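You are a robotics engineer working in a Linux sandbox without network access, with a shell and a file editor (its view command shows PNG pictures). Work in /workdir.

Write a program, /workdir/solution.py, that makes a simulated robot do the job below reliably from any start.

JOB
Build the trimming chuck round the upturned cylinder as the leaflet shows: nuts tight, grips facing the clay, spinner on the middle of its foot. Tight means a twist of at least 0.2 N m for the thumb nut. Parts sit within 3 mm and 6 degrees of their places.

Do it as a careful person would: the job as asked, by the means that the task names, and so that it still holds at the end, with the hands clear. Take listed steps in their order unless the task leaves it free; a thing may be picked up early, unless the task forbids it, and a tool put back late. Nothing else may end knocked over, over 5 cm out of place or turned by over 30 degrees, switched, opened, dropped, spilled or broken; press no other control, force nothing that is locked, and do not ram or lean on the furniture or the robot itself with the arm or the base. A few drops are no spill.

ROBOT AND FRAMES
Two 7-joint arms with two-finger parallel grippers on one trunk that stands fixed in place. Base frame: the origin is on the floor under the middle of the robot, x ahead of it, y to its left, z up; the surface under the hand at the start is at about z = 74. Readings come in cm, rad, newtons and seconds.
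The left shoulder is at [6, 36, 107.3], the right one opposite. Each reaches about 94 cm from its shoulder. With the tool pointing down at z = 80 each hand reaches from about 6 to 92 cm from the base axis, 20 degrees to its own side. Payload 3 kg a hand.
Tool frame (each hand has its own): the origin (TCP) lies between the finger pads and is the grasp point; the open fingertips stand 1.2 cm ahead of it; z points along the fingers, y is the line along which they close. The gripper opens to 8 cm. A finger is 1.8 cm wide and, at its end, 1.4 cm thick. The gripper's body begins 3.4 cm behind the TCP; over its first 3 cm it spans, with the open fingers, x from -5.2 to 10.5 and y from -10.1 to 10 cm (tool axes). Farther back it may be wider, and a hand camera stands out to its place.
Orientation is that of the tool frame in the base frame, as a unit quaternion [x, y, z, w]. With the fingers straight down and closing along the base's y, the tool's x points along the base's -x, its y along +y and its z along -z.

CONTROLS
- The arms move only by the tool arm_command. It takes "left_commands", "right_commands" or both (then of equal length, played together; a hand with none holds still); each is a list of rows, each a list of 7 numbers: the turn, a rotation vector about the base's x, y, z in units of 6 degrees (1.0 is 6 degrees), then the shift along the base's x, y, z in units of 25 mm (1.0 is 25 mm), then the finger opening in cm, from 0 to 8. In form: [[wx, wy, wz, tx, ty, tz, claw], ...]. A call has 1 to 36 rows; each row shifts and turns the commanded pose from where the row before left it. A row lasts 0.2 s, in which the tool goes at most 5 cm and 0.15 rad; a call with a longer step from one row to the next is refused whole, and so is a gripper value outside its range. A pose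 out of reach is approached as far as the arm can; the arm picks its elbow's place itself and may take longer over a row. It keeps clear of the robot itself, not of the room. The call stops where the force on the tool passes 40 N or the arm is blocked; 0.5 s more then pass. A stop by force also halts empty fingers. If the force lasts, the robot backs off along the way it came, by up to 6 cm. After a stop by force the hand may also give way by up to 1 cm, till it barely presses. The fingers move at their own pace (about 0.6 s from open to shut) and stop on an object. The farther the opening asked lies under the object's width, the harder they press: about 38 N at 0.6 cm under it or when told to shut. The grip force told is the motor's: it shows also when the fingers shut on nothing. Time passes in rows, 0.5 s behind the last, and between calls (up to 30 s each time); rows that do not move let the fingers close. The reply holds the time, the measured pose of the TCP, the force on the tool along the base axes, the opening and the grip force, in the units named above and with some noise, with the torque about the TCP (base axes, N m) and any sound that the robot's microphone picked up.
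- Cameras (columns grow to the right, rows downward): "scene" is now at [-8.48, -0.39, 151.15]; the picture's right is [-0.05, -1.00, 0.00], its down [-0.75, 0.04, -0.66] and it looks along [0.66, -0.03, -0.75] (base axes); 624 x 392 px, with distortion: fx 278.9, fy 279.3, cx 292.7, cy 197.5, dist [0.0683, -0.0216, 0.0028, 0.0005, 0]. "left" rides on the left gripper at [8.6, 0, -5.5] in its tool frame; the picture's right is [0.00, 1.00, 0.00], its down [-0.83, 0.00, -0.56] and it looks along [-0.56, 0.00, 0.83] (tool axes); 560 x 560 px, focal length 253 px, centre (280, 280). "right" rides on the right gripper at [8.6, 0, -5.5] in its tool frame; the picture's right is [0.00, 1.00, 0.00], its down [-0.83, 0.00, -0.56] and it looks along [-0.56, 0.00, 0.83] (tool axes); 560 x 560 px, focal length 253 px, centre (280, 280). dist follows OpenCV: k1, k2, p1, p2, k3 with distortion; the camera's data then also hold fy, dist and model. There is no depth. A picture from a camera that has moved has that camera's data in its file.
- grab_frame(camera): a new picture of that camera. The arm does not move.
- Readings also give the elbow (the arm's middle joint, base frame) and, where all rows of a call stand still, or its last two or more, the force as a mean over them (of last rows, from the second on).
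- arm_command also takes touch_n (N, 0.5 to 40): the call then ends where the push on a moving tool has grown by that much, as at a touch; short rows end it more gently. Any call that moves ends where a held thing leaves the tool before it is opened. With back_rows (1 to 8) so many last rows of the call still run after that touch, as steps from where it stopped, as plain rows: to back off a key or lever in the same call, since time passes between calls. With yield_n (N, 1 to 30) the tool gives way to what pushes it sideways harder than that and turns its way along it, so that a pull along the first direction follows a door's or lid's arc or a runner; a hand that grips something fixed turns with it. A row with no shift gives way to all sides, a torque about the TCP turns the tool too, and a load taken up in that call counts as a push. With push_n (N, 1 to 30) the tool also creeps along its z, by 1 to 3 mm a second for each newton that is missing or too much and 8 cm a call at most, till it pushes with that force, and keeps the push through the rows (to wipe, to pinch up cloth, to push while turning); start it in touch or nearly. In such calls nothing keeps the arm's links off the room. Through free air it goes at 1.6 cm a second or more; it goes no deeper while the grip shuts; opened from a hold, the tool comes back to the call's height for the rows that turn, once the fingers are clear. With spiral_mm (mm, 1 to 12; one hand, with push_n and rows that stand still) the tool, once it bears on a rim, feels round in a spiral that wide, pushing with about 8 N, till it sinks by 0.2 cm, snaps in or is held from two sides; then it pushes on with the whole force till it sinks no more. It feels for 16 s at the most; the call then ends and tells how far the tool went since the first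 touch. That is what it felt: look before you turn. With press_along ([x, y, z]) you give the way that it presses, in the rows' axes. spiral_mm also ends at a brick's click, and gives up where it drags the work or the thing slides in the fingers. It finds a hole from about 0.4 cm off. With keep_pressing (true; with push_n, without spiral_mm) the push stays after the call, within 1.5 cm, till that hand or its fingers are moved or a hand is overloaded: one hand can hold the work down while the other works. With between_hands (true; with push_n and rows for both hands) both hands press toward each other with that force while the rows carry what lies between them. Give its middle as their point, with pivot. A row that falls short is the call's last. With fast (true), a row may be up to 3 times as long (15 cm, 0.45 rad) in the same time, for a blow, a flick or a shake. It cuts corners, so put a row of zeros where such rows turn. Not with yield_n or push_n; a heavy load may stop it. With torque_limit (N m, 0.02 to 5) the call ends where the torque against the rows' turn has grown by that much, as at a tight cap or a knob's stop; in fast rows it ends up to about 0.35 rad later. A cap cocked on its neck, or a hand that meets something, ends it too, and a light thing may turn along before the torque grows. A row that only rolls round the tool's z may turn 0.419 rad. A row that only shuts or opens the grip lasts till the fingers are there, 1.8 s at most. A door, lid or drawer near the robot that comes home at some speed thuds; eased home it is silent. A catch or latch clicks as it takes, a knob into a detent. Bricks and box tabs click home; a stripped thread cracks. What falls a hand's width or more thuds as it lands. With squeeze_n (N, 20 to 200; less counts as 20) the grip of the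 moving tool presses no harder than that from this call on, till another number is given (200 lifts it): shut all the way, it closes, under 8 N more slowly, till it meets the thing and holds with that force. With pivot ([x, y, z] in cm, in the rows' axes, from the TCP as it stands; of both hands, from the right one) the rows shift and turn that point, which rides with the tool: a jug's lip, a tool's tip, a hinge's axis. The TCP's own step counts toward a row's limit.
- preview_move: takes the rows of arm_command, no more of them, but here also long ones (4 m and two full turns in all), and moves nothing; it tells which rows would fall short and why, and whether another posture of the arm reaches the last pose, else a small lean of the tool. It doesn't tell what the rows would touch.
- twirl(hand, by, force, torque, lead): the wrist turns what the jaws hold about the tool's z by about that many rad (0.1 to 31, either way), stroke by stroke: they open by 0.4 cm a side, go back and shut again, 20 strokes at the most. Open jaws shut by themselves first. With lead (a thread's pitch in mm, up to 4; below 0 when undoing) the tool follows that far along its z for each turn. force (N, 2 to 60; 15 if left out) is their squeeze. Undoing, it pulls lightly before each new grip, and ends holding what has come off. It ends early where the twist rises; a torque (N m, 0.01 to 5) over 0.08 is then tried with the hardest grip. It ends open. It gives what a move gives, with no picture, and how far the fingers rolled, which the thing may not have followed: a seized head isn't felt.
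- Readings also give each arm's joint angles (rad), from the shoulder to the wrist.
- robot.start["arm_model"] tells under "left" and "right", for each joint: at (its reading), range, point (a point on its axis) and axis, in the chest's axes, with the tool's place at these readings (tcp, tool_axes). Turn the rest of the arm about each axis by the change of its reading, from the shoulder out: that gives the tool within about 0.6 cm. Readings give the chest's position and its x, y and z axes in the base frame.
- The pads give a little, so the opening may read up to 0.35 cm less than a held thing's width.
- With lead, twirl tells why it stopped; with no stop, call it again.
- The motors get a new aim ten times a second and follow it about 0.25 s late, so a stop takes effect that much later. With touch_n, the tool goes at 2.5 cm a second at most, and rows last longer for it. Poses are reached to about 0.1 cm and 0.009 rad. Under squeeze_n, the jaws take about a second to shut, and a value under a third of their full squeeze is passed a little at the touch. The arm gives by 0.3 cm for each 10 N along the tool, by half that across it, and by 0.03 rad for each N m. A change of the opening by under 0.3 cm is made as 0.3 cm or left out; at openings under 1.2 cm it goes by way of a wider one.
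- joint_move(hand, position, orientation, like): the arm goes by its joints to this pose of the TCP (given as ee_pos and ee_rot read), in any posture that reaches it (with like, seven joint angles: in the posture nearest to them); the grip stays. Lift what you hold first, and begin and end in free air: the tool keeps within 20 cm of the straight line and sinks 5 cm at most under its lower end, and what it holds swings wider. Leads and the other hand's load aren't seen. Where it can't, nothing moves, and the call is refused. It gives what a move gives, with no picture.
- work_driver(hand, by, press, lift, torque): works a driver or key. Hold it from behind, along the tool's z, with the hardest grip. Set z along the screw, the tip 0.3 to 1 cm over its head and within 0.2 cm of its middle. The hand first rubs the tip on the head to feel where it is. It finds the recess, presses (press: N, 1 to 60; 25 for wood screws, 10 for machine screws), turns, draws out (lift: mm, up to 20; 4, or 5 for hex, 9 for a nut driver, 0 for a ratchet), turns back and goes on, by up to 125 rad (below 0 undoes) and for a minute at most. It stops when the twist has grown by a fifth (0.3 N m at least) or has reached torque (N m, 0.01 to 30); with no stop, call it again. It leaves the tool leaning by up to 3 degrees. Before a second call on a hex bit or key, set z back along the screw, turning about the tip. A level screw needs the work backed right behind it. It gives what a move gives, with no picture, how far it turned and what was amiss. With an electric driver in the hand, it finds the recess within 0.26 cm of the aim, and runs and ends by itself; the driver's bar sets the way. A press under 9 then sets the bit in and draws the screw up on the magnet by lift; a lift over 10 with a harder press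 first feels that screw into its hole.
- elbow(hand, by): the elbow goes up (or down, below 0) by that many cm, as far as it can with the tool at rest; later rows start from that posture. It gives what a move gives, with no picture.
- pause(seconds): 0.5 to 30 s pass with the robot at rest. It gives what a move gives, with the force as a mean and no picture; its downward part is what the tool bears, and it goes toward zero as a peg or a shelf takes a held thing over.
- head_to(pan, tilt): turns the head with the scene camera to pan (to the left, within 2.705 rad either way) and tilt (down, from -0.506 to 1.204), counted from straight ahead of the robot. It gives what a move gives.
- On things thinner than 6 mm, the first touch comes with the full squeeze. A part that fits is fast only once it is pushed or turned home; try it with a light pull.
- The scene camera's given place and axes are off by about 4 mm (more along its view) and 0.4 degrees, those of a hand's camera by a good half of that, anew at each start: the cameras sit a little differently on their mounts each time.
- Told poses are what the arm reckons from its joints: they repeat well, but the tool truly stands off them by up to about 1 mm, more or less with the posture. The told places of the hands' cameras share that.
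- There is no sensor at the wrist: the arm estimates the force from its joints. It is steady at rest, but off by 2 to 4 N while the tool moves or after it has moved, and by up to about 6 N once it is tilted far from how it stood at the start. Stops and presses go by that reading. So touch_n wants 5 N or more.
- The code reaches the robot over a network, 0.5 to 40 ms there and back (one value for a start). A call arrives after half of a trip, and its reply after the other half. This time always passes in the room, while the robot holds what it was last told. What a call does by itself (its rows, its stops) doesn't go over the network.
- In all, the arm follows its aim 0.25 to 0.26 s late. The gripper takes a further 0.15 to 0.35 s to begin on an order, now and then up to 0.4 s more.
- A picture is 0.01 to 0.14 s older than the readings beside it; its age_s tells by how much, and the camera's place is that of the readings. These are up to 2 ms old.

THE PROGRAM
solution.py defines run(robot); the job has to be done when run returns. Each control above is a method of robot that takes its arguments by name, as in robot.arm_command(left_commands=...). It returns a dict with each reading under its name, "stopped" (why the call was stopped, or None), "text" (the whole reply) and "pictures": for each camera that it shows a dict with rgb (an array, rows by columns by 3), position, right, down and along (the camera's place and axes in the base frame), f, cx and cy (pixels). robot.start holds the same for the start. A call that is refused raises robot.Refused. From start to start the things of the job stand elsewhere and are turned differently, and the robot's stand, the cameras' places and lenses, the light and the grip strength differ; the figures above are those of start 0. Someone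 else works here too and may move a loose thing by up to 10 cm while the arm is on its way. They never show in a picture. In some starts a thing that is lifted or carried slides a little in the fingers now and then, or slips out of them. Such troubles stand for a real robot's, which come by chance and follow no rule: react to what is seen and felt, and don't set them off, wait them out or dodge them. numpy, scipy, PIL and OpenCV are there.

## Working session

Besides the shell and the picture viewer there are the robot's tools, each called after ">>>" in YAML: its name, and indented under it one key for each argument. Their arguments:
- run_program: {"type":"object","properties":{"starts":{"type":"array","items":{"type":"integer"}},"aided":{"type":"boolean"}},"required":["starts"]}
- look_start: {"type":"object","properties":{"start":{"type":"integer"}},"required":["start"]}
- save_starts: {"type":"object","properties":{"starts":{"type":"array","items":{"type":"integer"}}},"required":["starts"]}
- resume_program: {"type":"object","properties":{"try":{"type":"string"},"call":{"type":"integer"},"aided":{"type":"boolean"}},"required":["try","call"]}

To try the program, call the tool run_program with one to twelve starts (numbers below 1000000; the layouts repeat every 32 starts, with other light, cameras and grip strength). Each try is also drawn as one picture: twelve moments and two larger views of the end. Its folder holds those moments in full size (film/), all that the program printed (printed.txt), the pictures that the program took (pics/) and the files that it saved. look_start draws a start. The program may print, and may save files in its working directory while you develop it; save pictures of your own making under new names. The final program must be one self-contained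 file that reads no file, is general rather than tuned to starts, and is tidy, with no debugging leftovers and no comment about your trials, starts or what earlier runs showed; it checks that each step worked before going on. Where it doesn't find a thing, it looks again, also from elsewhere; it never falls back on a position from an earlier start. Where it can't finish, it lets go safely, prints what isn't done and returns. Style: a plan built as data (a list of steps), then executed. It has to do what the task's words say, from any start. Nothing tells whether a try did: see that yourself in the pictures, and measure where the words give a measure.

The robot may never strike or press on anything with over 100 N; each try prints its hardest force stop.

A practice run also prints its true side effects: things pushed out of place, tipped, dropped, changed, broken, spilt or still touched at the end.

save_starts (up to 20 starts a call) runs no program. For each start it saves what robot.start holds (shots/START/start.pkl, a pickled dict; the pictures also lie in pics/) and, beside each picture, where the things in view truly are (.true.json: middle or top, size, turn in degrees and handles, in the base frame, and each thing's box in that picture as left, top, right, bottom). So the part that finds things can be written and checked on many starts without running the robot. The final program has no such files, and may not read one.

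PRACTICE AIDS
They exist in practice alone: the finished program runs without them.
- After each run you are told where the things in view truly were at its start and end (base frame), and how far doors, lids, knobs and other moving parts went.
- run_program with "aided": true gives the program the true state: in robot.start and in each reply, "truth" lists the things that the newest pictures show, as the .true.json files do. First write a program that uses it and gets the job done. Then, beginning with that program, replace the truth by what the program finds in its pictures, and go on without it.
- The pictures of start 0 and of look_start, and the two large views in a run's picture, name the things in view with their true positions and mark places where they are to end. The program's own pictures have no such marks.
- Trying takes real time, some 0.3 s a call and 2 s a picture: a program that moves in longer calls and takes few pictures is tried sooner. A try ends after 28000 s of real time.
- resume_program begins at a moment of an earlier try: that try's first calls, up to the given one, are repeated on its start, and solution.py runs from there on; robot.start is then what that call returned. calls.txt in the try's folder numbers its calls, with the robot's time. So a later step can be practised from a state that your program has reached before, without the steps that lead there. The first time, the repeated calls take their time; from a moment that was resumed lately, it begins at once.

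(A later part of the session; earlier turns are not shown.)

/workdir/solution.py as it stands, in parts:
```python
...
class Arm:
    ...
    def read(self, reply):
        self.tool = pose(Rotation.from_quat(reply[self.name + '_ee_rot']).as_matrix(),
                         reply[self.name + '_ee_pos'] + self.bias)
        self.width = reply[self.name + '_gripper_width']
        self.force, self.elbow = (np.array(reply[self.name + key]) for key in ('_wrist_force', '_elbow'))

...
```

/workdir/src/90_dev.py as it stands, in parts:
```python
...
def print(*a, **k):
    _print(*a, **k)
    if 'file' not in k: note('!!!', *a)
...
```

```bash
cd /workdir && sed -n 900,1400p solution.py
```

```text
                for R in itertools.chain(*kind.orientations) if near else ():
                    scores = sweep(kind.shape, R, tile + kind.height(R) * Z, near, screens)
                    if scores.max() > values[k]:
                        values[k], points[k] = scores.max(), tile[scores.argmax()] + kind.height(R) * Z
        for solid in self.walls + self.cloth + [self.leaflet]:
            values[solid.distance(points) < 0.8] = 0
        values[np.abs(points[:, 1] - self.plate[1, 3]) > TABLE_REACH] = 0
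        yield from peaks(values, points, 2.2, 0.12)

    def search(self, kind, views, strict=False):
        """Look in the views for the parts of a kind that are missing.  Returns how many still are."""
        missing = kind.count - sum(part.kind is kind for part in self.parts)
        screens, found, sure = self.screens(), [], kind.clear + 0.2
        spots = (spot for spot in self.spots(kind, views, screens) if not self.taken(spot, 0.4))
        for spot in itertools.islice(spots, 3 * missing + (9 if kind.shape is ROD else 3) if missing else 0):
            if any(good > kind.clear and kind.shape.distance(apply(inverse(T), spot)) < 0.5 for good, T in found):
                continue
            found.append(self.locate(kind, spot, views, screens))
            if sum(good > sure for good, _ in found) == missing:
                break
        for good, T in sorted(found, key=first, reverse=True):
            if missing and good > (sure if strict else kind.clear) and not self.taken(T[:3, 3], 0.4):
                self.parts.append(Part(kind, T))
                missing -= 1
        return missing

    def taken(self, point, margin):
        return any(part.kind.shape.distance(apply(inverse(part.T), point)) < margin for part in self.parts)


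# ------------------------------------------------------------------------------- the arms

def lean(T):
    return np.degrees(np.arccos(np.clip(-T[..., 2, 2], -1, 1)))


def backed(T, by):
    return shifted(T, -by * T[..., :3, 2])


def raised(T, by):
    return shifted(T, by * Z)


def skin_of(solids, step):
    return np.vstack([solid.surface(step)[:, :3] for solid in solids])


BODY_SKIN = np.vstack([skin_of(BODY[:1], 1.5), skin_of(BODY[1:], 0.6)])
FINGER_SKIN = skin_of(FINGER, 0.4)
PARKED_HAND = box((-6, 10.5), (-10.5, 10.5), (-35, 31), berth=(2, 6))

# spare is the reach that is left, roll counts from the middle of the last joint's range, bend lies
# between the tool and the line from the shoulder, and swivel tips the plane of the two from upright.
Posture = namedtuple('Posture', 'wrist spare roll bend swivel')


class Arm:
    """One arm with its gripper and camera."""

    def __init__(self, robot, name):
        self.robot, self.name = robot, name
        self.side = 1 if name == 'left' else -1
        self.shoulder = np.array([6, 36 * self.side, 107.3])
        self.parking = pose(DOWN, (37, 42, 105) if name == 'left' else (56, -35, 104))
        self.camera, self.bias = Camera(), np.zeros(3)
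        self.opening, self.load, self.load_width = 8, None, 0

    def read(self, reply):
        self.tool = pose(Rotation.from_quat(reply[self.name + '_ee_rot']).as_matrix(),
                         reply[self.name + '_ee_pos'] + self.bias)
        self.width = reply[self.name + '_gripper_width']
        self.force, self.elbow = (np.array(reply[self.name + key]) for key in ('_wrist_force', '_elbow'))

    def look(self):
        view = View(self.robot.grab_frame(camera=self.name)['pictures'][self.name], self.camera, self.width)
        self.bias = self.bias + view.tool[:3, 3] - self.tool[:3, 3]
        self.tool = view.tool
        return view

    def posture(self, T):
        """How the arm stands in some tool poses."""
        along = T[..., :3, 2]
        flange = T[..., :3, 3] - 20.7 * along
        line = unit(flange - self.shoulder)
        out = unit(line - along * dot(line, along)[..., None])
        aside = unit(np.cross(Z, line))
        wrist = flange - 8.8 * out
        roll = np.degrees(np.arctan2(dot(out, T[..., :3, 1]), dot(out, T[..., :3, 0])))
        return Posture(wrist, 71.9 - norm(wrist - self.shoulder), wrap(roll + 180 + 45 * self.side),
                       angle(line, along), np.degrees(np.arctan2(dot(along, aside), dot(along, np.cross(aside, line)))))

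    def leeway(self, T):
        """How far the arm is from each of its limits: 0 at the limit, 1 or more at ease."""
        _, spare, roll, bend, swivel = self.posture(T)
        return np.stack([(spare - 0.2) / 2.3, (155 - np.abs(roll)) / 55, (bend - 22) / 28, 1 - (swivel / 60) ** 2], -1)

    def strain(self, T):
        """A cost for coming near the arm's limits; infinite beyond them."""
        leeway = self.leeway(T)
        return np.where(leeway.min(-1) > 0, ramp(leeway, 1, 0) @ [1, 0.6, 1, 2.25], np.inf)

    def hand(self, tools, opening, load):
        """Balls (x, y, z, radius) that cover the hand, the wrist and a load in some tool poses."""
        finger = FINGER_SKIN + opening / 2 * Y
        groups = [(finger, 0), (finger * [-1, -1, 1], 0), (BODY_SKIN, 0.15)]
        if load:
            groups.append((apply(load.T, load.kind.shape.skin), 0))
        return np.vstack([np.c_[self.posture(np.array(tools)).wrist, np.full(len(tools), 6)]] + [
            np.c_[apply(T, points), np.full(len(points), radius)] for T in tools for points, radius in groups])

    def glide(self, A, B, step=4.0, degrees=7.0):
        """Poses from A to B, one for each row, that turn the way round which the wrist allows."""
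        def split(T):
            tip = align(-Z, T[:3, 2])
            return rotvec(tip), bearing(-(tip.T @ T[:3, 0])), self.posture(T).roll + bearing(T[:3, 3] - self.shoulder)

        (tip_a, yaw_a, wound_a), (tip_b, yaw_b, wound_b) = split(A), split(B)
        swing = wound_b - wound_a + wrap(yaw_b - yaw_a - wound_b + wound_a)
        count = int(max(apart(A, B)[0] / step, np.hypot(swing, norm(tip_b - tip_a)) / degrees)) + 1
        share = np.arange(1, count + 1) / count
        R = spin(tip_a + np.outer(share, tip_b - tip_a)) @ turn(Z, yaw_a + share * swing) @ DOWN
        return list(pose(R, A[:3, 3] + np.outer(share, B[:3, 3] - A[:3, 3])))

    def play(self, poses, **options):
        """Go through the poses, one a row.  Returns why the arm stopped early, or None."""
        poses = [self.tool] + self.glide(self.tool, poses[0], 4.5, 8.2)[:-1] + list(poses)
        rows = [[*rotvec(B[:3, :3] @ A[:3, :3].T) / 6, *(B[:3, 3] - A[:3, 3]) / 2.5, self.opening]
                for A, B in zip(poses, poses[1:] + poses[-1:])]
        for k in range(0, len(rows), 36):
            reply = self.robot.arm_command(**{self.name + '_commands': np.array(rows[k:k + 36]).tolist()}, **options)
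            self.read(reply)
            if reply['stopped']:
                return reply['stopped']
        return None

    def follow(self, poses, **options):
        """Go through the poses in free air."""
        stopped = self.play(poses, **options)
        if stopped or not close(self.tool, poses[-1], 1.5, 6):
            raise Trouble(f'the {self.name} arm did not get there: {stopped or "it fell short"}')

    def go(self, T, step=2.0, **options):
        self.follow(self.glide(self.tool, T, step), **options)

    def settle(self, T):
        """Take out what is left of a miss."""
        for _ in range(3):
            if not close(self.tool, T, 0.025, 0.3):
                self.go(T, 0.5)

    def feel(self, T, newtons, step=0.2):
        """Go toward a pose till the hand meets something."""
        return self.play(self.glide(self.tool, T, step), touch_n=newtons)

    def straddle(self, T, opening, start):
        """Bring the open fingers round a thing, straight from a pose near it."""
        self.opening = opening
        self.go(start)
        self.settle(start)
        if self.feel(T, 8, 0.5):
            raise Trouble(f'the {self.name} fingers met something')
        self.settle(T)

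    def set_fingers(self, opening, **options):
        self.opening = float(np.clip(opening, 0, 8))
        self.play([self.tool], **options)


# ------------------------------------------------------------------- choosing grasps and ways

# A Move takes a part with the tool at pick and lets it go with the tool at place: on its seat
# if it is final, else on a free spot of the table.  held is the part's pose in the tool frame.
Move = namedtuple('Move', 'cost part arm pick opening width held place final')
Holds = namedtuple('Holds', 'tool held width opening exact cost')
PITCHES = span(56, 8)
NUT_OPENING = 3.5
EASY_REACH, PLATE_LEEWAY = 81.5, (3.9, 20)


def holds_on(part):
    """All the ways to close the fingers on a part.  A part that is taken askew turns into line with them."""
    kind, rows = part.kind, []
    for jaw, T, sign in itertools.product(kind.jaws, part.T @ kind.turns, (1, -1)):
        axis = sign * T[:3, :3] @ jaw.axis
        if abs(axis[2]) > 0.55:
            continue
        lines = [axis] + [unit(axis * [1, 1, 0])] * int(abs(axis[2]) > 0.15)
        if len(kind.turns) < 24 and jaw.width < 3:
            lines += [turn(Z, twist) @ lines[-1] for twist in span(30, 10) if 0 < abs(twist) * len(kind.turns) <= 180]
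        pitch, depth, play = lattice(PITCHES, jaw.depths, (0.9, 0.45)).T
        rise = 1.2 * np.cos(np.radians(pitch)) + 0.9 * np.abs(np.sin(np.radians(pitch))) - depth
        for line, (rank, centre) in itertools.product(lines, enumerate(apply(T, jaw.centres))):
            up, askew = unit(Z - line * line[2]), angle(axis, line)
            tool = pose(np.c_[np.cross(up, line), line, -up] @ turn(Y, pitch), centre + np.outer(rise, up))
            lined_up = pose(align(axis, line), centre) @ shifted(part.T, -centre)
            cost = (lean(tool) / 22) ** 2 + 1.5 * (jaw.depths[0] - depth) + 0.9 - play + 0.2 * rank + askew / 8
            opening = np.minimum(jaw.width + 2 * play + askew / 15, 8)
            width, exact = np.full(len(cost), jaw.width), np.full(len(cost), jaw.exact and askew < 1)
            rows.append(np.c_[tool.reshape(-1, 16), (inverse(tool) @ lined_up).reshape(-1, 16),
                              width, opening, exact, cost])
    rows = np.vstack(rows)
    rows = rows[np.unique((rows[:, np.r_[:16, 32:34]] * 50).round(), axis=0, return_index=True)[1]]
    return Holds(rows[:, :16].reshape(-1, 4, 4), rows[:, 16:32].reshape(-1, 4, 4), *rows[:, 32:].T)


def approach(tool):
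    return np.array([tool, backed(tool, 2), backed(tool, 5), raised(tool, 2)])


def cheapest(costs, surcharge, tries=2500):
    """The index and sum of the least cost plus surcharge, which is dear to compute; (None, inf) if none."""
    best, least = None, np.inf
    for flat in np.argsort(costs, axis=None)[:tries]:
        index = np.unravel_index(flat, costs.shape)
        if costs[index] + (0 if best is None else 0.3) >= least:
            break
        total = costs[index] + surcharge(*index)
        if total < least:
            best, least = index, total
    return best, least


class Planner:
    """Chooses poses and ways that the arms can reach and that keep them clear of everything."""

    def __init__(self, world, arms):
        self.world, self.arms = world, arms
        self.shunned, self.detours = [], 0

    def gaps(self, arm, tools, opening, solids, load=None):
        """The hand's distance from each solid that it comes near in these poses, and that solid's berth."""
        balls = arm.hand(tools, opening, load)
        balls = balls[np.argsort(balls[:, 2] - balls[:, 3])]
        bottoms = balls[:, 2] - balls[:, 3]
        for solid in solids + [PARKED_HAND.at(other.parking) for other in self.arms if other is not arm]:
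            low = balls[:np.searchsorted(bottoms, solid.corners[:, 2].max() + solid.berth[1])]
            low = low[norm(low[:, :3] - solid.centre) < solid.radius + solid.berth[1] + low[:, 3]]
            if len(low):
                yield (solid.distance(low[:, :3]) - low[:, 3]).min(), solid.berth

    def crowding(self, arm, tools, opening, solids, load=None):
        """A cost for how near the hand comes to the solids in these poses; infinite if too near."""
        if not np.isfinite(arm.strain(np.array(tools))).all():
            return np.inf
        cost = 0.0
        for gap, (least, wished) in self.gaps(arm, tools, opening, solids, load):
            if gap < least:
                return np.inf
            cost += 1.5 * ramp(gap, wished, least) ** 2
        return cost

    def effort(self, arm, tools):
        """A cost for taking up tool poses: strain, the way there, and bad luck with them before."""
        distance, degrees = apart(tools, arm.tool)
        return (arm.strain(tools) + 0.4 * ramp(distance, 0, 60) + 0.4 * ramp(degrees, 0, 180)
                + sum(1.5 * close(tools, T, 6.5, 20) for T in self.shunned))

    def pick_checker(self, arm, part, holds):
        """A function that tells the crowding of a hold, on the way to it and while the fingers close.

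        A hold that has failed three times is ruled out.
        """
        solids, others = self.world.obstacles(), self.world.obstacles(part)

        @functools.cache
        def check(k):
            if sum(close(holds.tool[k], T, 1.5, 20) for T in self.shunned) > 2:
                return np.inf
            cost = self.crowding(arm, approach(holds.tool[k]), holds.opening[k], solids)
            return cost if cost == np.inf else cost + 0.2 * self.crowding(arm, [holds.tool[k]], holds.width[k], others)
        return check

    def placing(self, arm, part, held, tool, width):
        """The crowding where a part is set down from above and let go."""
        solids = self.world.obstacles(part) + [
            solid.at(tool @ held) for solid in part.kind.shape.solids]
        return self.crowding(arm, [raised(tool, h) for h in (0, 1.5, 4)], width + 0.8, solids)

    def mounting(self, part, seat):
        """The best move that takes a part straight to a seat, or None."""
        holds, moves = holds_on(part), []
        goals = raised(self.world.plate @ seat, part.kind.gap) @ part.kind.turns
        places = goals @ inverse(holds.held)[:, None]
        for arm in self.arms:
            picking, known = self.pick_checker(arm, part, holds), {}

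            def surcharge(k, j):
                key = (places[k, j] * 20).round().astype(int).tobytes()
                if key not in known and picking(k) < np.inf:
                    known[key] = self.placing(arm, part, holds.held[k], places[k, j], holds.width[k])
                return picking(k) + known.get(key, np.inf)

            costs = (np.where(holds.exact, holds.cost, np.inf) + self.effort(arm, holds.tool))[:, None] + (
                self.effort(arm, places) + (lean(places) / 12) ** 2)
            index, cost = cheapest(costs, surcharge, 20000)
            if index:
                k = index[0]
                moves.append(Move(cost, part, arm, holds.tool[k], holds.opening[k], holds.width[k], holds.held[k],
                                  places[index], True))
        return min(moves, key=first, default=None)

    def pinching(self, arm, part, before):
        """A hold on a part across the one with the tool at before, as (tool pose, opening), or None."""
        holds = holds_on(part)
        across = holds.exact * (np.abs(holds.tool[:, :3, 1] @ before[:3, 1]) < 0.3)
        index, _ = cheapest(np.where(across, holds.cost + self.effort(arm, holds.tool), np.inf),
                            self.pick_checker(arm, part, holds))
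        return index and (holds.tool[index], holds.opening[index])

    def free_spots(self, part):
        """The clearest spots on the table before the plate, where both arms reach."""
        spots = lattice(np.arange(40, 54, 2), np.arange(-16, 28, 2), [TABLE + 0.5])
        room = np.min([solid.distance(spots) for solid in self.world.obstacles(part) if solid is not TABLE_TOP]
                      + [norm((spots - T[:3, 3])[:, :2]) for T in self.shunned], 0)
        values = np.minimum(room, 11) - 0.1 * np.abs(spots[:, 1] - 4) + 10
        return [spot - 0.5 * Z for spot in itertools.islice(peaks(np.where(room > 4, values, 0), spots, 8, 0), 3)]

    def release_costs(self, kind, held):
        """For each hold and each pitch of the tool: what it costs to let the part go like that."""
        pitches = span(60, 3)
        ups = (DOWN @ turn(Y, pitches))[:, 2] @ held[..., :3, :3]
        tilts = np.degrees(np.arccos(np.clip([(ups @ twins.T).max(-1) for twins in kind.ups], -1, 1)))
        turns_left = np.array([angle(rest[2], Z) / 90 for rest in kind.rests])[tilts.argmin(0)]
        tilt = tilts.min(0)
        cost = 20 * turns_left + 2 * (tilt / kind.settle) ** 2 + (pitches / 30) ** 2
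        return pitches, np.where(tilt < kind.settle, cost, np.inf), turns_left

    def setting_down(self, arm, part, held, width):
        """The best tool pose to set a held part down on the table, as (cost, pose)."""
        pitches, costs, _ = self.release_costs(part.kind, held)
        spots = self.free_spots(part)
        choices = lattice(range(len(pitches)), range(0, 360, 30), range(len(spots)), (0.05, 0.4, 0.8))
        pitch, spot, drop = choices[:, 0].astype(int), choices[:, 2].astype(int), choices[:, 3]
        if not spots:
            return np.inf, None
        R = turn(Z, choices[:, 1]) @ DOWN @ turn(Y, pitches[pitch]) @ held[:3, :3]
        height = -(R[:, 2] @ part.kind.shape.corners.T).min(1)
        tools = pose(R, np.array(spots)[spot] + np.outer(height + drop, Z)) @ inverse(held)
        costs = np.minimum(costs, 60 + (pitches / 30) ** 2)[pitch] + self.effort(arm, tools) + 0.3 * spot + 3 * drop
        index, cost = cheapest(costs, lambda k: self.placing(arm, part, held, tools[k], width), 400)
        return cost, index and tools[index]

    def staging(self, part):
        """The best move that takes a part to a free spot, as near upright as one move can, or None."""
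        holds, moves = holds_on(part), []
        least = self.release_costs(part.kind, holds.held)[1].min(1)
        for arm in self.arms:
            picking, known = self.pick_checker(arm, part, holds), {}

            def surcharge(k):
                if picking(k) == np.inf:
                    return np.inf
                key = (inverse(holds.held[k])[2] * 20).round().astype(int).tobytes()
                if key not in known:
                    known[key] = self.setting_down(arm, part, holds.held[k], holds.width[k])[0]
                return picking(k) + max(known[key] - least[k] - 1, 0)

            index, cost = cheapest(holds.cost + least + self.effort(arm, holds.tool), surcharge)
            if index:
                k = index[0]
                moves.append(Move(cost + 5 - 0.8 * least[k], part, arm, holds.tool[k], holds.opening[k],
                                  holds.width[k], holds.held[k], None, False))
        return min(moves, key=first, default=None)

    def dragging(self, part):
        """How to press one fingertip on a low part and draw it into the open: (arm, opening, tool, shift), or None.

        The tip bears a little behind the part's middle, so that the part does not topple.
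        """
        arm, solids = min(self.arms, key=lambda arm: norm(arm.shoulder - part.middle)), self.world.obstacles(part)
        corners = apply(part.T, part.kind.shape.corners)
        top = np.r_[part.middle[:2], corners[:, 2].max()]
        yaw, roll, pitch, side = lattice(range(0, 360, 5), span(14, 7), span(56, 4), (-1, 0, 1)).T
        R = turn(Z, yaw) @ turn(X, roll) @ DOWN @ turn(Y, pitch)
        tips = np.c_[-0.9 * np.sign(pitch), 4.7 * side - np.where(side, 0.65, 1.3) * np.sign(roll), 1.2 + 0 * side]
        tools, openings = pose(R, top - (R @ tips[..., None])[..., 0]), 8 * np.abs(side)
        costs = self.effort(arm, tools) + (roll / 7) ** 2 + (pitch / 40) ** 2
        crowding = functools.cache(lambda k: self.crowding(arm, approach(tools[k]), openings[k], solids))

        def hardship(point):
            return (max(norm(point - arm.shoulder) - 84, 0) - min(self.world.leaflet.distance(point), 14)
                    - min([solid.distance(point) for solid in self.world.screens(part)] + [6]))

        shifts = [length * turn(Z, way)[:, 0] for length in (4.5, 2.5) for way in range(0, 360, 20)]
        for shift in sorted(shifts, key=lambda shift: hardship(top + shift)) if np.ptp(corners[:, 2]) < 3.5 else ():
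            steps, behind = np.outer((0, 0.33, 0.67, 1), shift), -0.3 * unit(shift)
            swept = (corners + 0.2 * Z + steps[1:, None]).reshape(-1, 3)
            if hardship(top + shift) < hardship(top) - 1 and min(solid.distance(swept).min() for solid in solids) > 0.1:
                index, _ = cheapest(costs, lambda k: crowding(k) + (crowding(k) < np.inf and self.crowding(
                    arm, shifted(tools[k], steps + behind), openings[k], solids)))
                if index:
                    return arm, openings[index], shifted(tools[index], behind), shift
        return None

    def remoteness(self, plate):
        """How far the farthest stud is from the shoulder that is nearer to it."""
        return np.min([norm((apply(plate, STUDS) - arm.shoulder)[:, :2]) for arm in self.arms], 0).max()

    def towing(self, origin):
        """How to draw the plate nearer by a stud, which it trails: (arm, tool, shift, its new pose), or None."""
        plate, solids, options = self.world.plate, self.world.obstacles(), []
        studs, wanted = STUDS @ plate[:3, :3].T, self.remoteness(plate) - 1
        for stud, heading, length in itertools.product(studs, range(120, 241, 10), np.arange(2, 7, 0.5)):
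            shift = length * turn(Z, heading)[:, 0]
            twist = np.cross(stud, shift) / (STUD_RADIUS ** 2 + (2 / 3 * PLATE_RADIUS) ** 2)
            moved = pose(spin(np.degrees(twist)) @ plate[:3, :3], plate[:3, 3] + shift - np.cross(twist, stud))
            room = min(board.distance(apply(moved, DISC.corners)).min() for board in self.world.boards)
            if close(moved, origin, *PLATE_LEEWAY) and room > 0.6 and self.remoteness(moved) < wanted:
                for arm, side in itertools.product(self.arms, (90, -90)):
                    tool = pose(turn(Z, heading + side) @ DOWN, plate[:3, 3] + stud + 2.1 * Z)
                    cost = max(self.remoteness(moved), EASY_REACH - 2) + 0.1 * length + 0.3 * self.effort(arm, tool)
                    options.append((cost, arm, tool, shift, moved))
        for _, arm, tool, shift, moved in sorted(options, key=first):
            if self.crowding(arm, [tool, raised(tool, 3), shifted(tool, shift + STUD_HEIGHT * Z)], 3, solids) < np.inf:
                return arm, tool, shift, moved
        return None

    def next_move(self, parts, seat):
        """The best move for one of the parts.  Detours by the table grow dearer as they add up."""
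        direct = min(filter(None, (self.mounting(part, seat) for part in parts)), key=first, default=None)
        if direct and direct.cost < 6:
            return direct
        moves = [move._replace(cost=move.cost + 4 * self.detours * move.part.upright)
                 for move in map(self.staging, parts) if move]
        return min(moves + [direct] * bool(direct), key=first, default=None)

    def lookout(self, arm, point, distance, without=(), avoid=()):
        """A tool pose, unlike those to avoid, from which the camera sees a point, as (cost, pose)."""
        axis = np.cross(unit((point - arm.shoulder) * [1, 1, 0]), Z)
        yaw, tip, back = lattice(range(0, 360, 20), (0, 15, 30, 45), (0, 4, 9)).T
        tools = backed(pose(turn(axis, tip) @ turn(Z, yaw) @ DOWN, point), distance + back[:, None])
        costs = (self.effort(arm, tools) + (tip / 22) ** 2 + 0.15 * back
                 + sum(4 * ramp(apart(tools, T)[1], 75, 20) for T in avoid))
        screens, solids, around = self.world.screens(*without), self.world.obstacles(), point + circle(1.2, 0.3, 8)

        def surcharge(k):
            eye = (tools[k] @ CAMERA_MOUNT)[:3, 3]
            hidden = np.any([solid.hides(eye, around) for solid in screens], 0).mean()
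            return 5 * hidden + 2 * self.crowding(arm, [tools[k], raised(tools[k], 2)], 8, solids)

        index, cost = cheapest(costs, surcharge)
        return cost, index and tools[index]

    def route(self, arm, goal):
        """Poses, one for each row, that take the tool to a goal clear of everything."""
        start, solids = arm.tool, self.world.obstacles()
        opening = arm.width if arm.load else max(arm.width, arm.opening)
        hang = 1.2 if arm.load is None else arm.load.kind.shape.radius + norm(arm.load.T[:3, 3])

        def over(T, height, farthest=200):
            return pose(T[:3, :3], [min(T[0, 3], farthest), T[1, 3], max(T[2, 3], height)])

        ways = [[]] * int(close(start, goal, 7, 45))
        for height, farthest in itertools.product(np.array([0, 4, 9]) + 86 + hang, (200, 70, 55)):
            ways.append([over(start, height), over(start, height, farthest),
                         over(goal, height, farthest), over(goal, height)])
        ways += [[over(backed(T, 8), 90 + hang, farthest) for T in (start, goal)] for farthest in (200, 55)]
        best, least = None, np.inf
        for rank, via in enumerate(ways):
            if 0.3 * rank >= least:
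                break
            poses = [start]
            for T in via + [goal]:
                if not close(poses[-1], T, 0.01, 0.1):
                    poses += arm.glide(poses[-1], T)
            inner = [T for T in poses[1:-1] if not close(T, start, 1, 3)]
            cost = 0.3 * rank + (self.crowding(arm, inner, opening, solids, arm.load) if inner else 0)
            if cost < least:
                best, least = poses[1:] or [goal], cost
        if best is None:
            raise Trouble(f'no clear way for the {arm.name} arm')
        return best

    def strokes(self, nut, degrees):
        """The best way to turn a nut, as (cost, arm, first tool pose in the nut's frame, stroke), or None."""
        solids, options = self.world.obstacles(), [(np.inf, None)]
        for pitch, arm in itertools.product(sorted(span(32, 4), key=abs), self.arms):
            if (pitch / 12) ** 2 > min(options, key=first)[0]:
                break
            holds = pose(turn(Z, -12.0 * np.arange(30)) @ DOWN @ turn(Y, pitch), 0.95 * Z)
            tools = nut @ holds
            costs = arm.strain(tools) + [self.crowding(arm, [T, raised(T, 3)], NUT_OPENING, solids) for T in tools]
            for start, steps in itertools.product(range(0, 30, 3), range(2, 16)):
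                worst = costs[np.arange(start, start + steps + 1) % 30].max()
                options.append((worst + (pitch / 12) ** 2 + degrees / steps / 120 + self.effort(arm, tools[start]),
                                arm, holds[start], 12 * steps))
        best = min(options, key=first)
        return best if best[1] else None


# ------------------------------------------------------------------------------- the plan

# A step is the method of Job with that name, and its arguments.
Step = namedtuple('Step', 'name action arguments')
NUT_TRAVEL, NUT_PITCH = 0.6, 0.1


def seat_at(way, radius, height):
    """A part's place in the plate's frame."""
    return pose(turn(Z, way)) @ pose(p=(radius, 0, height))
```

```bash
cd /workdir && sed -n 1400,1700p solution.py
```

```text
    return pose(turn(Z, way)) @ pose(p=(radius, 0, height))


def mount_step(name, way, radius, height):
    return Step(f'mount a {name}', 'mount', (KINDS[name], seat_at(way, radius, height)))


PLAN = [
    Step('find the parts', 'survey', ()),
    Step('have the plate within reach', 'draw_plate', ()),
    *(mount_step('slider', way, 7.4, 0.9) for way in WAYS),
    *(step for way in WAYS for step in (mount_step('nut', way, STUD_RADIUS, 2.54 + NUT_TRAVEL),
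                                        Step('tighten a nut', 'tighten', (seat_at(way, STUD_RADIUS, 2.54),)))),
    mount_step('cushion', 0, 0, 0.5),
    *(mount_step('rod', way, 5.4, 3.0) for way in WAYS),
    mount_step('cylinder', 0, 0, 5.25),
    *(mount_step('grip', way, 4.7, 5.6) for way in WAYS),
    mount_step('spinner', 0, 0, 10.17),
]


# ------------------------------------------------------------------------------- the work

SURVEY = {'left': [(46, 22, 102), (72, 22, 100), (72, 45, 100), (48, 48, 102)],
          'right': [(46, -5, 102), (70, -8, 100), (72, -35, 100), (46, -35, 102)]}
MOUNT_GUESSES = lattice(span(0.4, 0.4), span(0.4, 0.4), [0])
ELBOW_ROOM = 20
HELD = (0.5, 0.05, 0.5, 1, 10, 1)
SEATED = (0.3, 0.3, 0.05, 1, 1, 10)
SLID = (0.002, 0.002, 0.5, 0.01, 0.01, 0.01)


class Job:
    """Carries out the steps of the plan, checking each and recovering from mishaps."""

    def __init__(self, robot):
        self.robot, self.world = robot, World()
        self.arms = [Arm(robot, 'right'), Arm(robot, 'left')]
        self.planner = Planner(self.world, self.arms)
        self.first_plate, self.lost, self.blocked = None, None, 0
        self.survey_shifts = itertools.cycle([(0, 0, 0), (-4, 4, 3), (-2, -4, -3)])
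        self.rest()

    def rest(self):
        reply = self.robot.pause(seconds=0.5)
        for arm in self.arms:
            arm.read(reply)

    def travel(self, arm, goal):
        """Take an arm to a pose, with the other arm out of its way."""
        for other in self.arms:
            if other is not arm:
                self.park(other)
        self.planner.shunned.append(goal)
        self.move(arm, goal)
        self.planner.shunned.pop()

    def park(self, arm):
        if not close(arm.tool, arm.parking, 2, 10):
            self.move(arm, arm.parking)

    def move(self, arm, goal):
        """Follow a clear way to a pose.  Near a wall go in short stretches, and draw the elbow in if it swings out."""
        poses = self.planner.route(arm, goal)
        while poses:
            if self.world.room(arm.elbow) < ELBOW_ROOM:
                with contextlib.suppress(self.robot.Refused):
                    arm.read(self.robot.elbow(hand=arm.name, by=10))
            rows = max(2, int((self.world.room(arm.elbow) - ELBOW_ROOM) / 2) + 2)
            arm.follow(poses[:rows])
            poses = poses[rows:]

    def look_at(self, point, distance, without=(), avoid=(), arms=None):
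        """Take a picture of a point from a free place.  Returns the arm and its view."""
        _, tool, arm = min(((*self.planner.lookout(arm, point, distance, without, avoid), arm)
                            for arm in arms or self.arms), key=first)
        if tool is None:
            raise Trouble('there is no place to look from')
        arm.opening = 8
        self.travel(arm, tool)
        return arm, arm.look()

    # ---- finding things

    def survey(self):
        """Look over the table, calibrate both cameras on the plate, and find all parts."""
        world, views = self.world, []
        elsewhere = next(self.survey_shifts)
        for arm in self.arms:
            arm.go(arm.parking, 4)
        for arm in self.arms:
            for point in SURVEY[arm.name]:
                arm.go(pose(DOWN, np.add(point, elsewhere)), 4)
                views.append(arm.look())
            arm.go(arm.parking, 4)
        world.find_fixtures(views)
        room = world.room(self.arms[0].parking[:3, 3])
        self.arms[0].parking = shifted(self.arms[0].parking, -np.clip(room - 20, 0, 13) * Y)
        for arm in self.arms:
            near = []
            for _ in range(4):
                near.append(self.look_at(world.plate[:3, 3], 14, avoid=[view.tool for view in near], arms=[arm])[1])
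            good, arm.camera.mount, plate = max((calibrate(arm.camera, guess, world.plate, near, world.clutter())
                                                 for guess in MOUNT_GUESSES), key=first)
            if good < 0.25:
                self.planner.shunned += [view.tool for view in near]
                raise Trouble(f'the {arm.name} camera does not see the rings on the plate as it should')
            world.set_plate(plate)
            views += near
        world.find_boards(views)
        self.first_plate = world.plate
        world.parts = [Part(KINDS['rod'], slot) for slot in world.slots]
        for name in ('cylinder', 'slider', 'grip', 'cushion', 'nut', 'spinner'):
            world.search(KINDS[name], views)
        return True

    def seek(self, kind, near):
        """Look for the missing parts of a kind: around a point first, then all over the table."""
        middle, views = self.world.plate[:3, 3], []
        everywhere = lattice((44, 66, 88), middle[1] + span(48, 16), [TABLE])
        around = near * [1, 1, 0] + circle(10, TABLE, 4, phase=45)
        for points in ([near], around, *np.array_split(everywhere[np.argsort(norm(everywhere - near))], 3)):
            for point in points:
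                point = point * [1, 1, 0] + (self.world.ground(point[None])[0] + 1) * Z
                if min(solid.distance(point) for solid in self.world.walls + [self.world.leaflet]) > 1:
                    with contextlib.suppress(Trouble):
                        views.append(self.look_at(point, 20, avoid=[view.tool for view in views[-1:]])[1])
            if views and not self.world.search(kind, views, strict=True):
                return
        self.world.search(kind, views)
        if not self.world.loose(kind):
            raise Hopeless(f'no {kind.name} can be found')

    def find_plate_again(self):
        views, middle = [], self.world.plate[:3, 3]
        for _ in range(2):
            views.append(self.look_at(middle, 22, avoid=[view.tool for view in views])[1])
        self.world.find_plate(middle, views)

    def check_on(self, part, views):
        """Measure a loose part anew.  If it is not seen, seek it and start afresh, looking from elsewhere."""
        if not self.world.follow(part, views):
            self.planner.shunned.append(views[-1].tool)
            self.lose(part)

    def lose(self, part):
        self.world.parts.remove(part)
        self.lost = part
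        raise Trouble(f'the {part.kind.name} is not where it was')

    # ---- handling parts

    def take(self, part, choose):
        """Look at a part, grasp it as choose() says, and lift it.  Returns the move."""
        arm, view = self.look_at(part.middle, 9, [part])
        views = {arm: [view]}
        self.check_on(part, [view])
        for _ in range(4):
            move = choose()
            if move is None:
                raise Trouble(f'the {part.kind.name} cannot be taken')
            arm, before = move.arm, part.T
            arm.opening = max(move.opening, 6)
            self.travel(arm, backed(move.pick, 5))
            views.setdefault(arm, []).append(arm.look())
            self.check_on(part, views[arm][-2:])
            if close(before, part.T, 0.25, 4):
                break
        pick, held = part.T @ inverse(before) @ move.pick, move.held
        self.planner.shunned.append(pick)
        arm.straddle(pick, move.opening, backed(pick, 4))
        arm.set_fingers(0, squeeze_n=part.kind.squeeze)
        if arm.width < 0.3:
            self.lose(part)
        if move.width + 0.35 <= arm.width < move.opening - 0.5 and apart(pick @ held, part.T)[1] > 8:
            held = inverse(pick) @ part.T  # taken askew, it has not turned into line
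        elif not -0.6 < arm.width - move.width < 0.35:
            raise Trouble(f'the fingers did not close on the {part.kind.name} as they should')
        self.planner.shunned.pop()
        self.world.parts.remove(part)
        view = arm.look()
        drift = (inverse(view.tool) @ pick @ held - held)[:3, 3] * [1, 0, 1]
        self.lost, arm.load, arm.load_width = part, Part(part.kind, shifted(held, drift)), arm.width
        self.record_load(arm, view)
        arm.go(raised(arm.tool, 4.5), 1)
        return move

    def record_load(self, arm, view):
        """Note how a part looks that has just been grasped and is known to lie as planned, or nearly."""
        load, screens = arm.load, self.world.screens()
        planned = view.tool @ load.T
        seen = fit(load.kind.shape, planned, [view], screens, HELD, view.tool[:3, :3])
        good, fair = (match(load.kind.shape, T, [view], screens) or -1 for T in (seen, planned))
        if good > load.kind.clear:
            load.seen = inverse(view.tool) @ seen
            load.T = shifted(load.T, (load.seen - load.T)[1, 3] * Y)
            if good > max(fair + 0.2, 0.68) and not close(seen, planned, 0.7, 4):
                load.T = load.seen

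    def measure_load(self, arm, view):
        """Follow the load if it has turned in the fingers or slid along them since it was last seen.

        One picture tells little about the distance, so what looks like a slide across the fingers
        is taken back along the line of sight.
        """
        load, axes = arm.load, view.tool[:3, :3]
        shape, before = load.kind.shape, view.tool @ load.seen
        slides = before[:3, 3] + np.outer(np.arange(0, shape.radius, 0.1), axes[:, 2])
        slid = pose(before[:3, :3], slides[sweep(shape, before[:3, :3], slides, [view]).argmax()])
        guesses = [before] + [fit(shape, T, [view], (), sigma, axes) for T in (before, slid) for sigma in (SLID, HELD)]
        goods = np.array([match(shape, T, [view]) or -1 for T in guesses])
        seen = inverse(view.tool) @ guesses[(goods - [0, 0.08, 0.25, 0.2, 0.33]).argmax()]
        if goods.max() < 0.15 and shape.colour in ('blue', 'red', 'yellow'):
            raise Trouble(f'the {load.kind.name} sits badly in the fingers')
        change, sight = seen @ inverse(load.seen), seen[:3, 3] - CAMERA_MOUNT[:3, 3]
        load.T, load.seen = shifted(change, -sight * change[0, 3] / sight[0]) @ load.T, seen

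    def let_go(self, arm, rise):
        """Open the fingers a little and leave upward.  Returns the part, loose where it was let go."""
        part = Part(arm.load.kind, arm.tool @ arm.load.T)
        self.world.parts.append(part)
        arm.load = self.lost = None
        arm.set_fingers(arm.width + 0.9)
        arm.go(raised(arm.tool, rise), 1)
        return part

    def set_down(self, arm):
        """Put the load on a free spot of the table."""
        kind = arm.load.kind
        self.planner.detours += 1
        place = self.planner.setting_down(arm, arm.load, arm.load.T, arm.width)[1]
        if place is None:
            raise Hopeless(f'there is no place to put the {kind.name} down')
        self.travel(arm, raised(place, 4))
        arm.settle(raised(place, 4))
        arm.feel(raised(place, -0.1), 6, 0.3)
        part = self.let_go(arm, 5)
        R = align(kind.lying(part.T)[1], Z) @ part.T[:3, :3]
        part.T = pose(R, [*part.T[:2, 3], TABLE + kind.height(R)])

    def insert(self, arm, move, seat):
        """Bring the load over its seat, measure both, and lower it by touch till it is home."""
        kind, world = arm.load.kind, self.world
        seat = seat @ kind.turns[apart(world.plate @ seat @ kind.turns, move.place @ move.held)[1].argmin()]
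        aside = 0.4 * (kind.shape is GRIP) * (world.plate @ seat)[:3, 0]
        self.travel(arm, shifted(move.place, (kind.travel + 3) * Z + aside))
        for attempt in range(3):
            view = arm.look()
            self.measure_load(arm, view)
            world.refit_plate([view], world.clutter() + kind.shape.at(view.tool @ arm.load.T))
            place = self.aim(kind, seat, [view], kind.shape.at(view.tool @ arm.load.T)) @ inverse(arm.load.T)
            if self.planner.placing(arm, arm.load, arm.load.T, raised(place, kind.gap + 0.3), arm.width) == np.inf:
                raise Trouble(f'the {kind.name} has shifted too far in the fingers')
            above = raised(place, kind.travel + 0.4)
            if arm.feel(shifted(above, aside), 10, 0.5):
                raise Jammed(f'the {kind.name} met something on its way down')
            arm.settle(above)
            end = raised(place, kind.gap or -0.25)
            arm.feel(end, 6)
            if kind.push > 6:
                arm.feel(raised(place, -1), kind.push, 0.1)
            if attempt and arm.tool[2, 3] - place[2, 3] > kind.gap + kind.short < kind.travel:
                arm.play([arm.tool], push_n=max(kind.push, 8), spiral_mm=1 + attempt, press_along=[0, 0, -1])
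                arm.feel(shifted(arm.tool, (end - arm.tool)[2, 3] * Z), 6)
            if -0.6 < arm.tool[2, 3] - place[2, 3] < kind.gap + kind.short:
                arm.play([raised(arm.tool, 0.025 * max(abs(arm.force[2]) - 3, 0))])
                return
            arm.go(raised(place, kind.travel + 3), 1)
        raise Jammed(f'the {kind.name} does not go in')

    def press(self, arm, newtons):
        """Push the part under the hand fully home with the shut fingers."""
        above = arm.tool
        arm.set_fingers(0, squeeze_n=20)
        arm.feel(raised(above, -4), 6, 0.3)
        arm.feel(raised(arm.tool, -1.5), newtons, 0.1)
        arm.play(arm.glide(arm.tool, above, 1))

    def aim(self, kind, seat, views, screens):
        """Where a part has to go.  For the spinner, the cylinder as the views show it counts most."""
        goal = self.world.plate @ seat
        if kind.shape is SPINNER:
            cylinder = next(part for part in self.world.parts if part.kind.shape is CYLINDER)
            T = fit(CYLINDER, cylinder.T, views, screens + self.world.screens(cylinder), SEATED, slack=0.3)
            goal[:2, 3] += 0.7 * (T - goal)[:2, 3]
        return goal

    def centre(self, arm, part, seat):
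        """The fingers centre a part along one line only: pinch it once more where it stands, across that line."""
        hold = self.planner.pinching(arm, part, arm.tool)
        if hold:
            tool, opening = hold
            self.travel(arm, backed(tool, 4))
            view = arm.look()
            self.world.refit_plate([view], self.world.clutter())
            tool = shifted(tool, (self.aim(part.kind, seat, [view], []) - part.T)[:3, 3] * [1, 1, 0])
            arm.straddle(tool, opening, backed(tool, 2))
            arm.set_fingers(0, squeeze_n=20)
            arm.set_fingers(opening)
            arm.go(raised(arm.tool, 3), 1)
```

```bash
cd /workdir && sed -n 1700,1960p solution.py
```

```text
    def is_home(self, part, seat, views):
        """Whether the views show a part on its seat.  If so, it counts as mounted."""
        kind, screens = part.kind, self.world.screens(part)
        self.world.refit_plate(views, self.world.clutter())
        goal = kind.twin(self.aim(kind, seat, views, []), part.T)
        T = fit(kind.shape, goal, views, screens, SEATED, slack=0.3)
        good = match(kind.shape, T, views, screens) or -1
        leeway = {CYLINDER: 0.17, SPINNER: 0.17, GRIP: 0.3}.get(kind.shape, 0.22), 4 if len(kind.turns) < 10 else 20
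        home = good > 0.7 * kind.clear and close(T, goal, *leeway)
        part.T, part.seat = T, inverse(self.world.plate) @ T if home else None
        return home

    def confirm(self, part, seat, arm, view):
        """Whether a part is on its seat, if need be in a second view.  If not, find out where it is."""
        views = [view]
        if not self.is_home(part, seat, views):
            views.append(self.look_at(part.middle, 9, [part], [view.tool], [arm])[1])
            if not self.is_home(part, seat, views):
                self.check_on(part, views)
        return part.seat is not None

    def review(self):
        """Check those mounted parts that nothing holds down."""
        mounted = self.world.mounted()
        for part in mounted:
            covered = any(norm((other.middle - part.middle)[:2]) < 1 < other.middle[2] - part.middle[2]
                          for other in mounted)
            if part.kind.shape in (CUSHION, ROD, CYLINDER) and not covered:
                self.confirm(part, part.seat, *self.look_at(part.middle, 9, [part]))

    def clear_way(self, works, keep, near):
        """Move aside a loose part that stands in the way of something; failing that, allow brushing the cloth."""
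        def works_without(parts):
            with self.world.lacking(parts):
                return works()

        blockers = sorted((part for part in self.world.loose() if part not in keep),
                          key=lambda part: min(norm(part.middle - point) for point in near))[:7]
        if works_without(blockers):
            for part in blockers[::-1]:
                if works_without([other for other in blockers if other is not part]):
                    blockers.remove(part)
            for part in filter(self.planner.staging, blockers):
                return self.put_aside(part)
        self.world.cloth, self.planner.shunned, self.blocked = [], [], self.blocked + 1
        raise (Trouble if self.blocked < 4 else Hopeless)('the way is blocked')

    def drag(self, part):
        """Draw a part that no grasp reaches into the open with a fingertip.  Returns whether that can be tried."""
        plan, before = self.planner.dragging(part), part.middle
        if plan is None:
            return False
        arm, opening, tool, shift = plan
        arm.opening = opening
        self.travel(arm, backed(tool, 5))
        self.planner.shunned.append(tool)
        self.check_on(part, [arm.look()])
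        if norm(part.middle - before) > 0.7:
            raise Trouble(f'the {part.kind.name} has moved')
        arm.go(raised(tool, 0.8), 1)
        if not arm.feel(raised(tool, -0.7), 5, 0.1):
            raise Trouble(f'the fingertip missed the {part.kind.name}')
        stroke = arm.glide(arm.tool, shifted(arm.tool, shift), 0.3)
        arm.play([arm.tool] * 4 + stroke, push_n=7, press_along=[0, 0, -1])
        arm.go(raised(arm.tool, 4), 1)
        part.T = shifted(part.T, (arm.tool - tool)[:3, 3] * [1, 1, 0])
        return True

    def put_aside(self, part):
        self.set_down(self.take(part, lambda: self.planner.staging(part)).arm)

    # ---- the steps

    def draw_plate(self):
        """If a stud is hard to reach, draw the plate a little nearer.  Returns whether nothing is left to do."""
        world, planner = self.world, self.planner
        plan = planner.remoteness(world.plate) > EASY_REACH and planner.towing(self.first_plate)
        if not plan:
            return True
        arm, tool, shift, moved = plan
        for part in world.loose():
            if DISC.at(moved).distance(apply(part.T, part.kind.shape.corners)).min() < 1 and planner.staging(part):
                return self.put_aside(part)
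        arm.opening, before = 3, world.plate
        self.travel(arm, raised(tool, 5))
        world.refit_plate([arm.look()], world.clutter())
        if arm.feel(shifted(tool, (world.plate - before)[:3, 3]), 8, 0.5):
            raise Trouble('the fingers met something by the stud')
        arm.set_fingers(0, squeeze_n=20)
        if not 0.3 < arm.width < 0.9:
            raise Trouble('the fingers missed the stud')
        arm.go(shifted(arm.tool, shift), 0.3)
        arm.set_fingers(3)
        arm.go(raised(arm.tool, 5), 1)
        world.set_plate(moved)
        self.find_plate_again()
        return False

    def mount(self, kind, seat):
        """One attempt to put a part of a kind on its seat.  Returns whether it is there."""
        world, planner = self.world, self.planner
        if not world.loose(kind):
            self.seek(kind, world.plate[:3, 3])
        strays = [part for part in world.loose() if norm((part.T - world.plate)[:2, 3]) < PLATE_RADIUS]
        for part in strays:
            if part.kind is not kind:
                return self.put_aside(part)
        parts = strays or world.loose(kind)
        move = planner.next_move(parts, seat)
        if move is None:
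            for part in parts:
                self.check_on(part, [self.look_at(part.middle, 9, [part])[1]])
            move = planner.next_move(parts, seat)
        if move is None and any(map(self.drag, parts)):
            return False
        if move is None:
            return self.clear_way(lambda: any(map(planner.staging, parts)) or any(map(planner.dragging, parts)),
                                  parts, [part.middle for part in parts])
        part = move.part
        if not move.final and planner.detours > 1 and part.upright and part.middle[0] < 55 and not self.blocked:
            return self.clear_way(lambda: planner.mounting(part, seat), [part], [world.plate[:3, 3], part.middle])
        move = self.take(part, lambda: planner.next_move([part], seat))
        if not move.final:
            return self.set_down(move.arm)
        self.insert(move.arm, move, seat)
        part = self.let_go(move.arm, kind.travel + 3 + 2 * (kind.shape is CYLINDER))
        if kind.shape is GRIP:
            self.press(move.arm, kind.push)
        move.arm.set_fingers(6)
        if kind.shape is SPINNER:
            self.centre(move.arm, part, seat)
        return self.confirm(part, seat, move.arm, move.arm.look())

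    def gauge(self, arm, nut, seat):
        """Measure how high a nut stands on its stud and how it is turned."""
        world, view = self.world, arm.look()
        world.refit_plate([view], world.clutter())
        heights = (world.plate @ seat)[:3, 3] + np.outer(np.arange(0, 0.8, 0.1), Z)
        good, T = best_fit(NUT, [(R, heights) for R in nut.kind.orientations[0]], [view], world.screens(nut),
                           (0.02, 0.02, 0.5, 0.5, 0.5, 15), 0.2, 3)
        if good < nut.kind.clear:
            raise Trouble('the nut is not seen on its stud')
        nut.T = nut.kind.twin(pose(turn(Z, bearing(T[:, 0])), T[:3, 3]), nut.T)
        nut.seat = inverse(world.plate) @ nut.T

    def turn_nut(self, nut, seat, degrees):
        """Turn a nut with the hardest grip, stroke by stroke.  Returns how far it lagged, up to whole flats."""
        def seated():
            return self.world.plate @ pose(nut.seat[:3, :3], seat[:3, 3])

        def turned(by):
            return seated() @ pose(turn(Z, -by), -NUT_PITCH * by / 360 * Z) @ hold

        if not self.planner.strokes(seated(), degrees):
            self.clear_way(lambda: self.planner.strokes(seated(), degrees), [], [nut.middle])
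            raise Trouble('something stood in the way of the nut')
        _, arm, hold, sweep = self.planner.strokes(seated(), degrees)
        arm.opening = 6
        self.travel(arm, raised(turned(0), 4))
        self.gauge(arm, nut, seat)
        arm.straddle(turned(0), NUT_OPENING, raised(turned(0), 2))
        count = int(np.ceil(degrees / sweep))
        arc = [turned(by) for by in np.linspace(0, degrees / count, int(degrees / count / 8) + 2)]
        for stroke in range(count):
            if stroke:
                arm.follow(arc[-2::-1])
            arm.set_fingers(0, squeeze_n=200)
            if not 2 < arm.width < 2.8:
                raise Trouble('the fingers missed the nut')
            arm.follow(arc[1:])
            arm.set_fingers(NUT_OPENING)
        arm.go(raised(arm.tool, 4), 1)
        arm.set_fingers(6)
        before = nut.seat
        self.gauge(arm, nut, seat)
        return (bearing(nut.seat[:, 0]) - bearing(before[:, 0]) + degrees) % 36

    def tighten(self, seat):
        """One attempt to screw a nut down.  Returns whether it is tight.

        The hardest grip slips over the nut's corners at about 0.4 N m, so a nut that is down and
        stays behind in a last short stroke is tight.
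        """
        nut = self.world.occupant(seat)
        self.turn_nut(nut, seat, 360 * (max((nut.seat - seat)[2, 3], 0) / NUT_PITCH + 0.5))
        slack = (nut.seat - seat)[2, 3]
        if slack > NUT_TRAVEL - 0.1:
            nut.seat = None
            raise Trouble('the nut has not caught the thread')
        if slack > 0.12:
            return False
        lag = self.turn_nut(nut, seat, 24)
        return 12 < lag < 30

    def recover(self, trouble):
        """Get the hands free and the picture of the table right again after a mishap."""
        self.rest()
        for arm in self.arms:
            if arm.load and arm.width < 0.6 * arm.load_width:
                self.lost.T, arm.load = arm.tool @ arm.load.T, None
            if not arm.load and arm.opening == 0:
                arm.set_fingers(arm.width + 1)
            if arm.tool[2, 3] < 90:
                arm.play(arm.glide(arm.tool, raised(backed(arm.tool, 1), 5), 1))
            if arm.load:
                self.set_down(arm)
        if isinstance(trouble, Moved):
            self.find_plate_again()
        if self.lost:
            self.seek(self.lost.kind, self.lost.middle)
            self.lost = None
        if isinstance(trouble, Jammed):
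            self.review()

    def carry_out(self, step, done):
        """Attempt a step till it is done.  A part of the steps before that has come off is put back first."""
        action, trouble = getattr(self, step.action), None
        mounts = [earlier.arguments for earlier in done if earlier.action == 'mount']
        self.planner.shunned, self.planner.detours, self.blocked = [], 0, 0
        for _ in range(24):
            try:
                if trouble:
                    self.recover(trouble)
                trouble = None
                vacant = [(kind, seat) for kind, seat in mounts if not self.world.occupant(seat)]
                if vacant:
                    self.mount(*vacant[0])
                elif action(*step.arguments):
                    return
            except (Trouble, self.robot.Refused) as error:
                print(f'{step.name}: {error}')
                trouble = error
        raise Hopeless('too many attempts')

    def withdraw(self):
        """Let go of anything held and park both hands."""
        for _ in range(3):
            with contextlib.suppress(Trouble, Hopeless, self.robot.Refused):
                self.lost = None
                if any(arm.load or arm.opening == 0 for arm in self.arms):
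                    self.recover(None)
                for arm in self.arms:
                    self.park(arm)
                return
        for arm in self.arms:
            with contextlib.suppress(Trouble, self.robot.Refused):
                if arm.load:
                    arm.feel(raised(arm.tool, TABLE - arm.tool[2, 3]), 6, 0.4)
                    self.let_go(arm, 10)


def run(robot):
    job, done = Job(robot), []
    try:
        for step in PLAN:
            job.carry_out(step, done)
            done.append(step)
    except Exception as error:
        print(f'Stopped: {error}.  Not done: ' + ', '.join(step.name for step in PLAN[len(done):]))
    job.withdraw()
```

```bash
cd /workdir && cmp solution.py runs/042_start125/solution.py && echo same && head -c 1200 runs/042_start125/calls.txt; echo; wc -l runs/042_start125/calls.txt; grep -c . runs/042_start1*/printed.txt; grep -il "Stopped:" runs/042_start1*/printed.txt; grep -i -n "thud\|sound" runs/042_start1*/calls.txt | cut -c1-200 | head; python3 -c "import ast;ast.parse(open('solution.py').read());print('ok')"; grep -n "open(\|truth\|pickle" solution.py
```

```text
same
1 1.0 s pause
2 2.1 s arm_command
3 4.8 s arm_command
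4 7.1 s arm_command
5 7.1 s grab_frame
6 9.3 s arm_command
7 9.3 s grab_frame
8 11.6 s arm_command
9 11.6 s grab_frame
10 13.7 s arm_command
11 13.7 s grab_frame
12 15.0 s arm_command
13 17.1 s arm_command
14 17.1 s grab_frame
15 19.3 s arm_command
16 19.3 s grab_frame
17 21.2 s arm_command
18 21.3 s grab_frame
19 23.5 s arm_command
20 23.5 s grab_frame
21 25.0 s arm_command
22 30.3 s arm_command
23 30.3 s grab_frame
24 33.5 s arm_command
25 33.5 s grab_frame
26 36.6 s arm_command
27 36.6 s grab_frame
28 39.8 s arm_command
29 43.1 s arm_command
30 45.8 s arm_command
31 45.8 s grab_frame
32 51.5 s arm_command
33 55.2 s arm_command
34 55.2 s grab_frame
35 58.4 s arm_command
36 58.4 s grab_frame
37 61.5 s arm_command
38 61.5 s grab_frame
39 64.0 s arm_command
40 64.0 s grab_frame
41 83.8 s arm_command
42 83.8 s grab_frame
43 85.5 s arm_command
44 85.5 s grab_frame
45 87.6 s arm_command
46 88.5 s arm_command
47 89.4 s arm_command
48 90.3 s arm_command
49 92.6 s arm_command
50 93.5 s arm_command
51 94.5 s arm_command
52 95.4 s arm_command
53 96.7 s arm_command
54 96.7 s grab_frame
55 98.4 s arm_command
56 104.3 s arm_command
57 104.3
927 runs/042_start125/calls.txt
runs/042_start125/printed.txt:1
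runs/042_start126/printed.txt:0
runs/042_start127/printed.txt:3
runs/042_start128/printed.txt:0
runs/042_start129/printed.txt:1
runs/042_start130/printed.txt:2
runs/042_start131/printed.txt:1
runs/042_start132/printed.txt:0
runs/042_start133/printed.txt:0
runs/042_start134/printed.txt:2
runs/042_start135/printed.txt:0
runs/042_start136/printed.txt:1
ok
```

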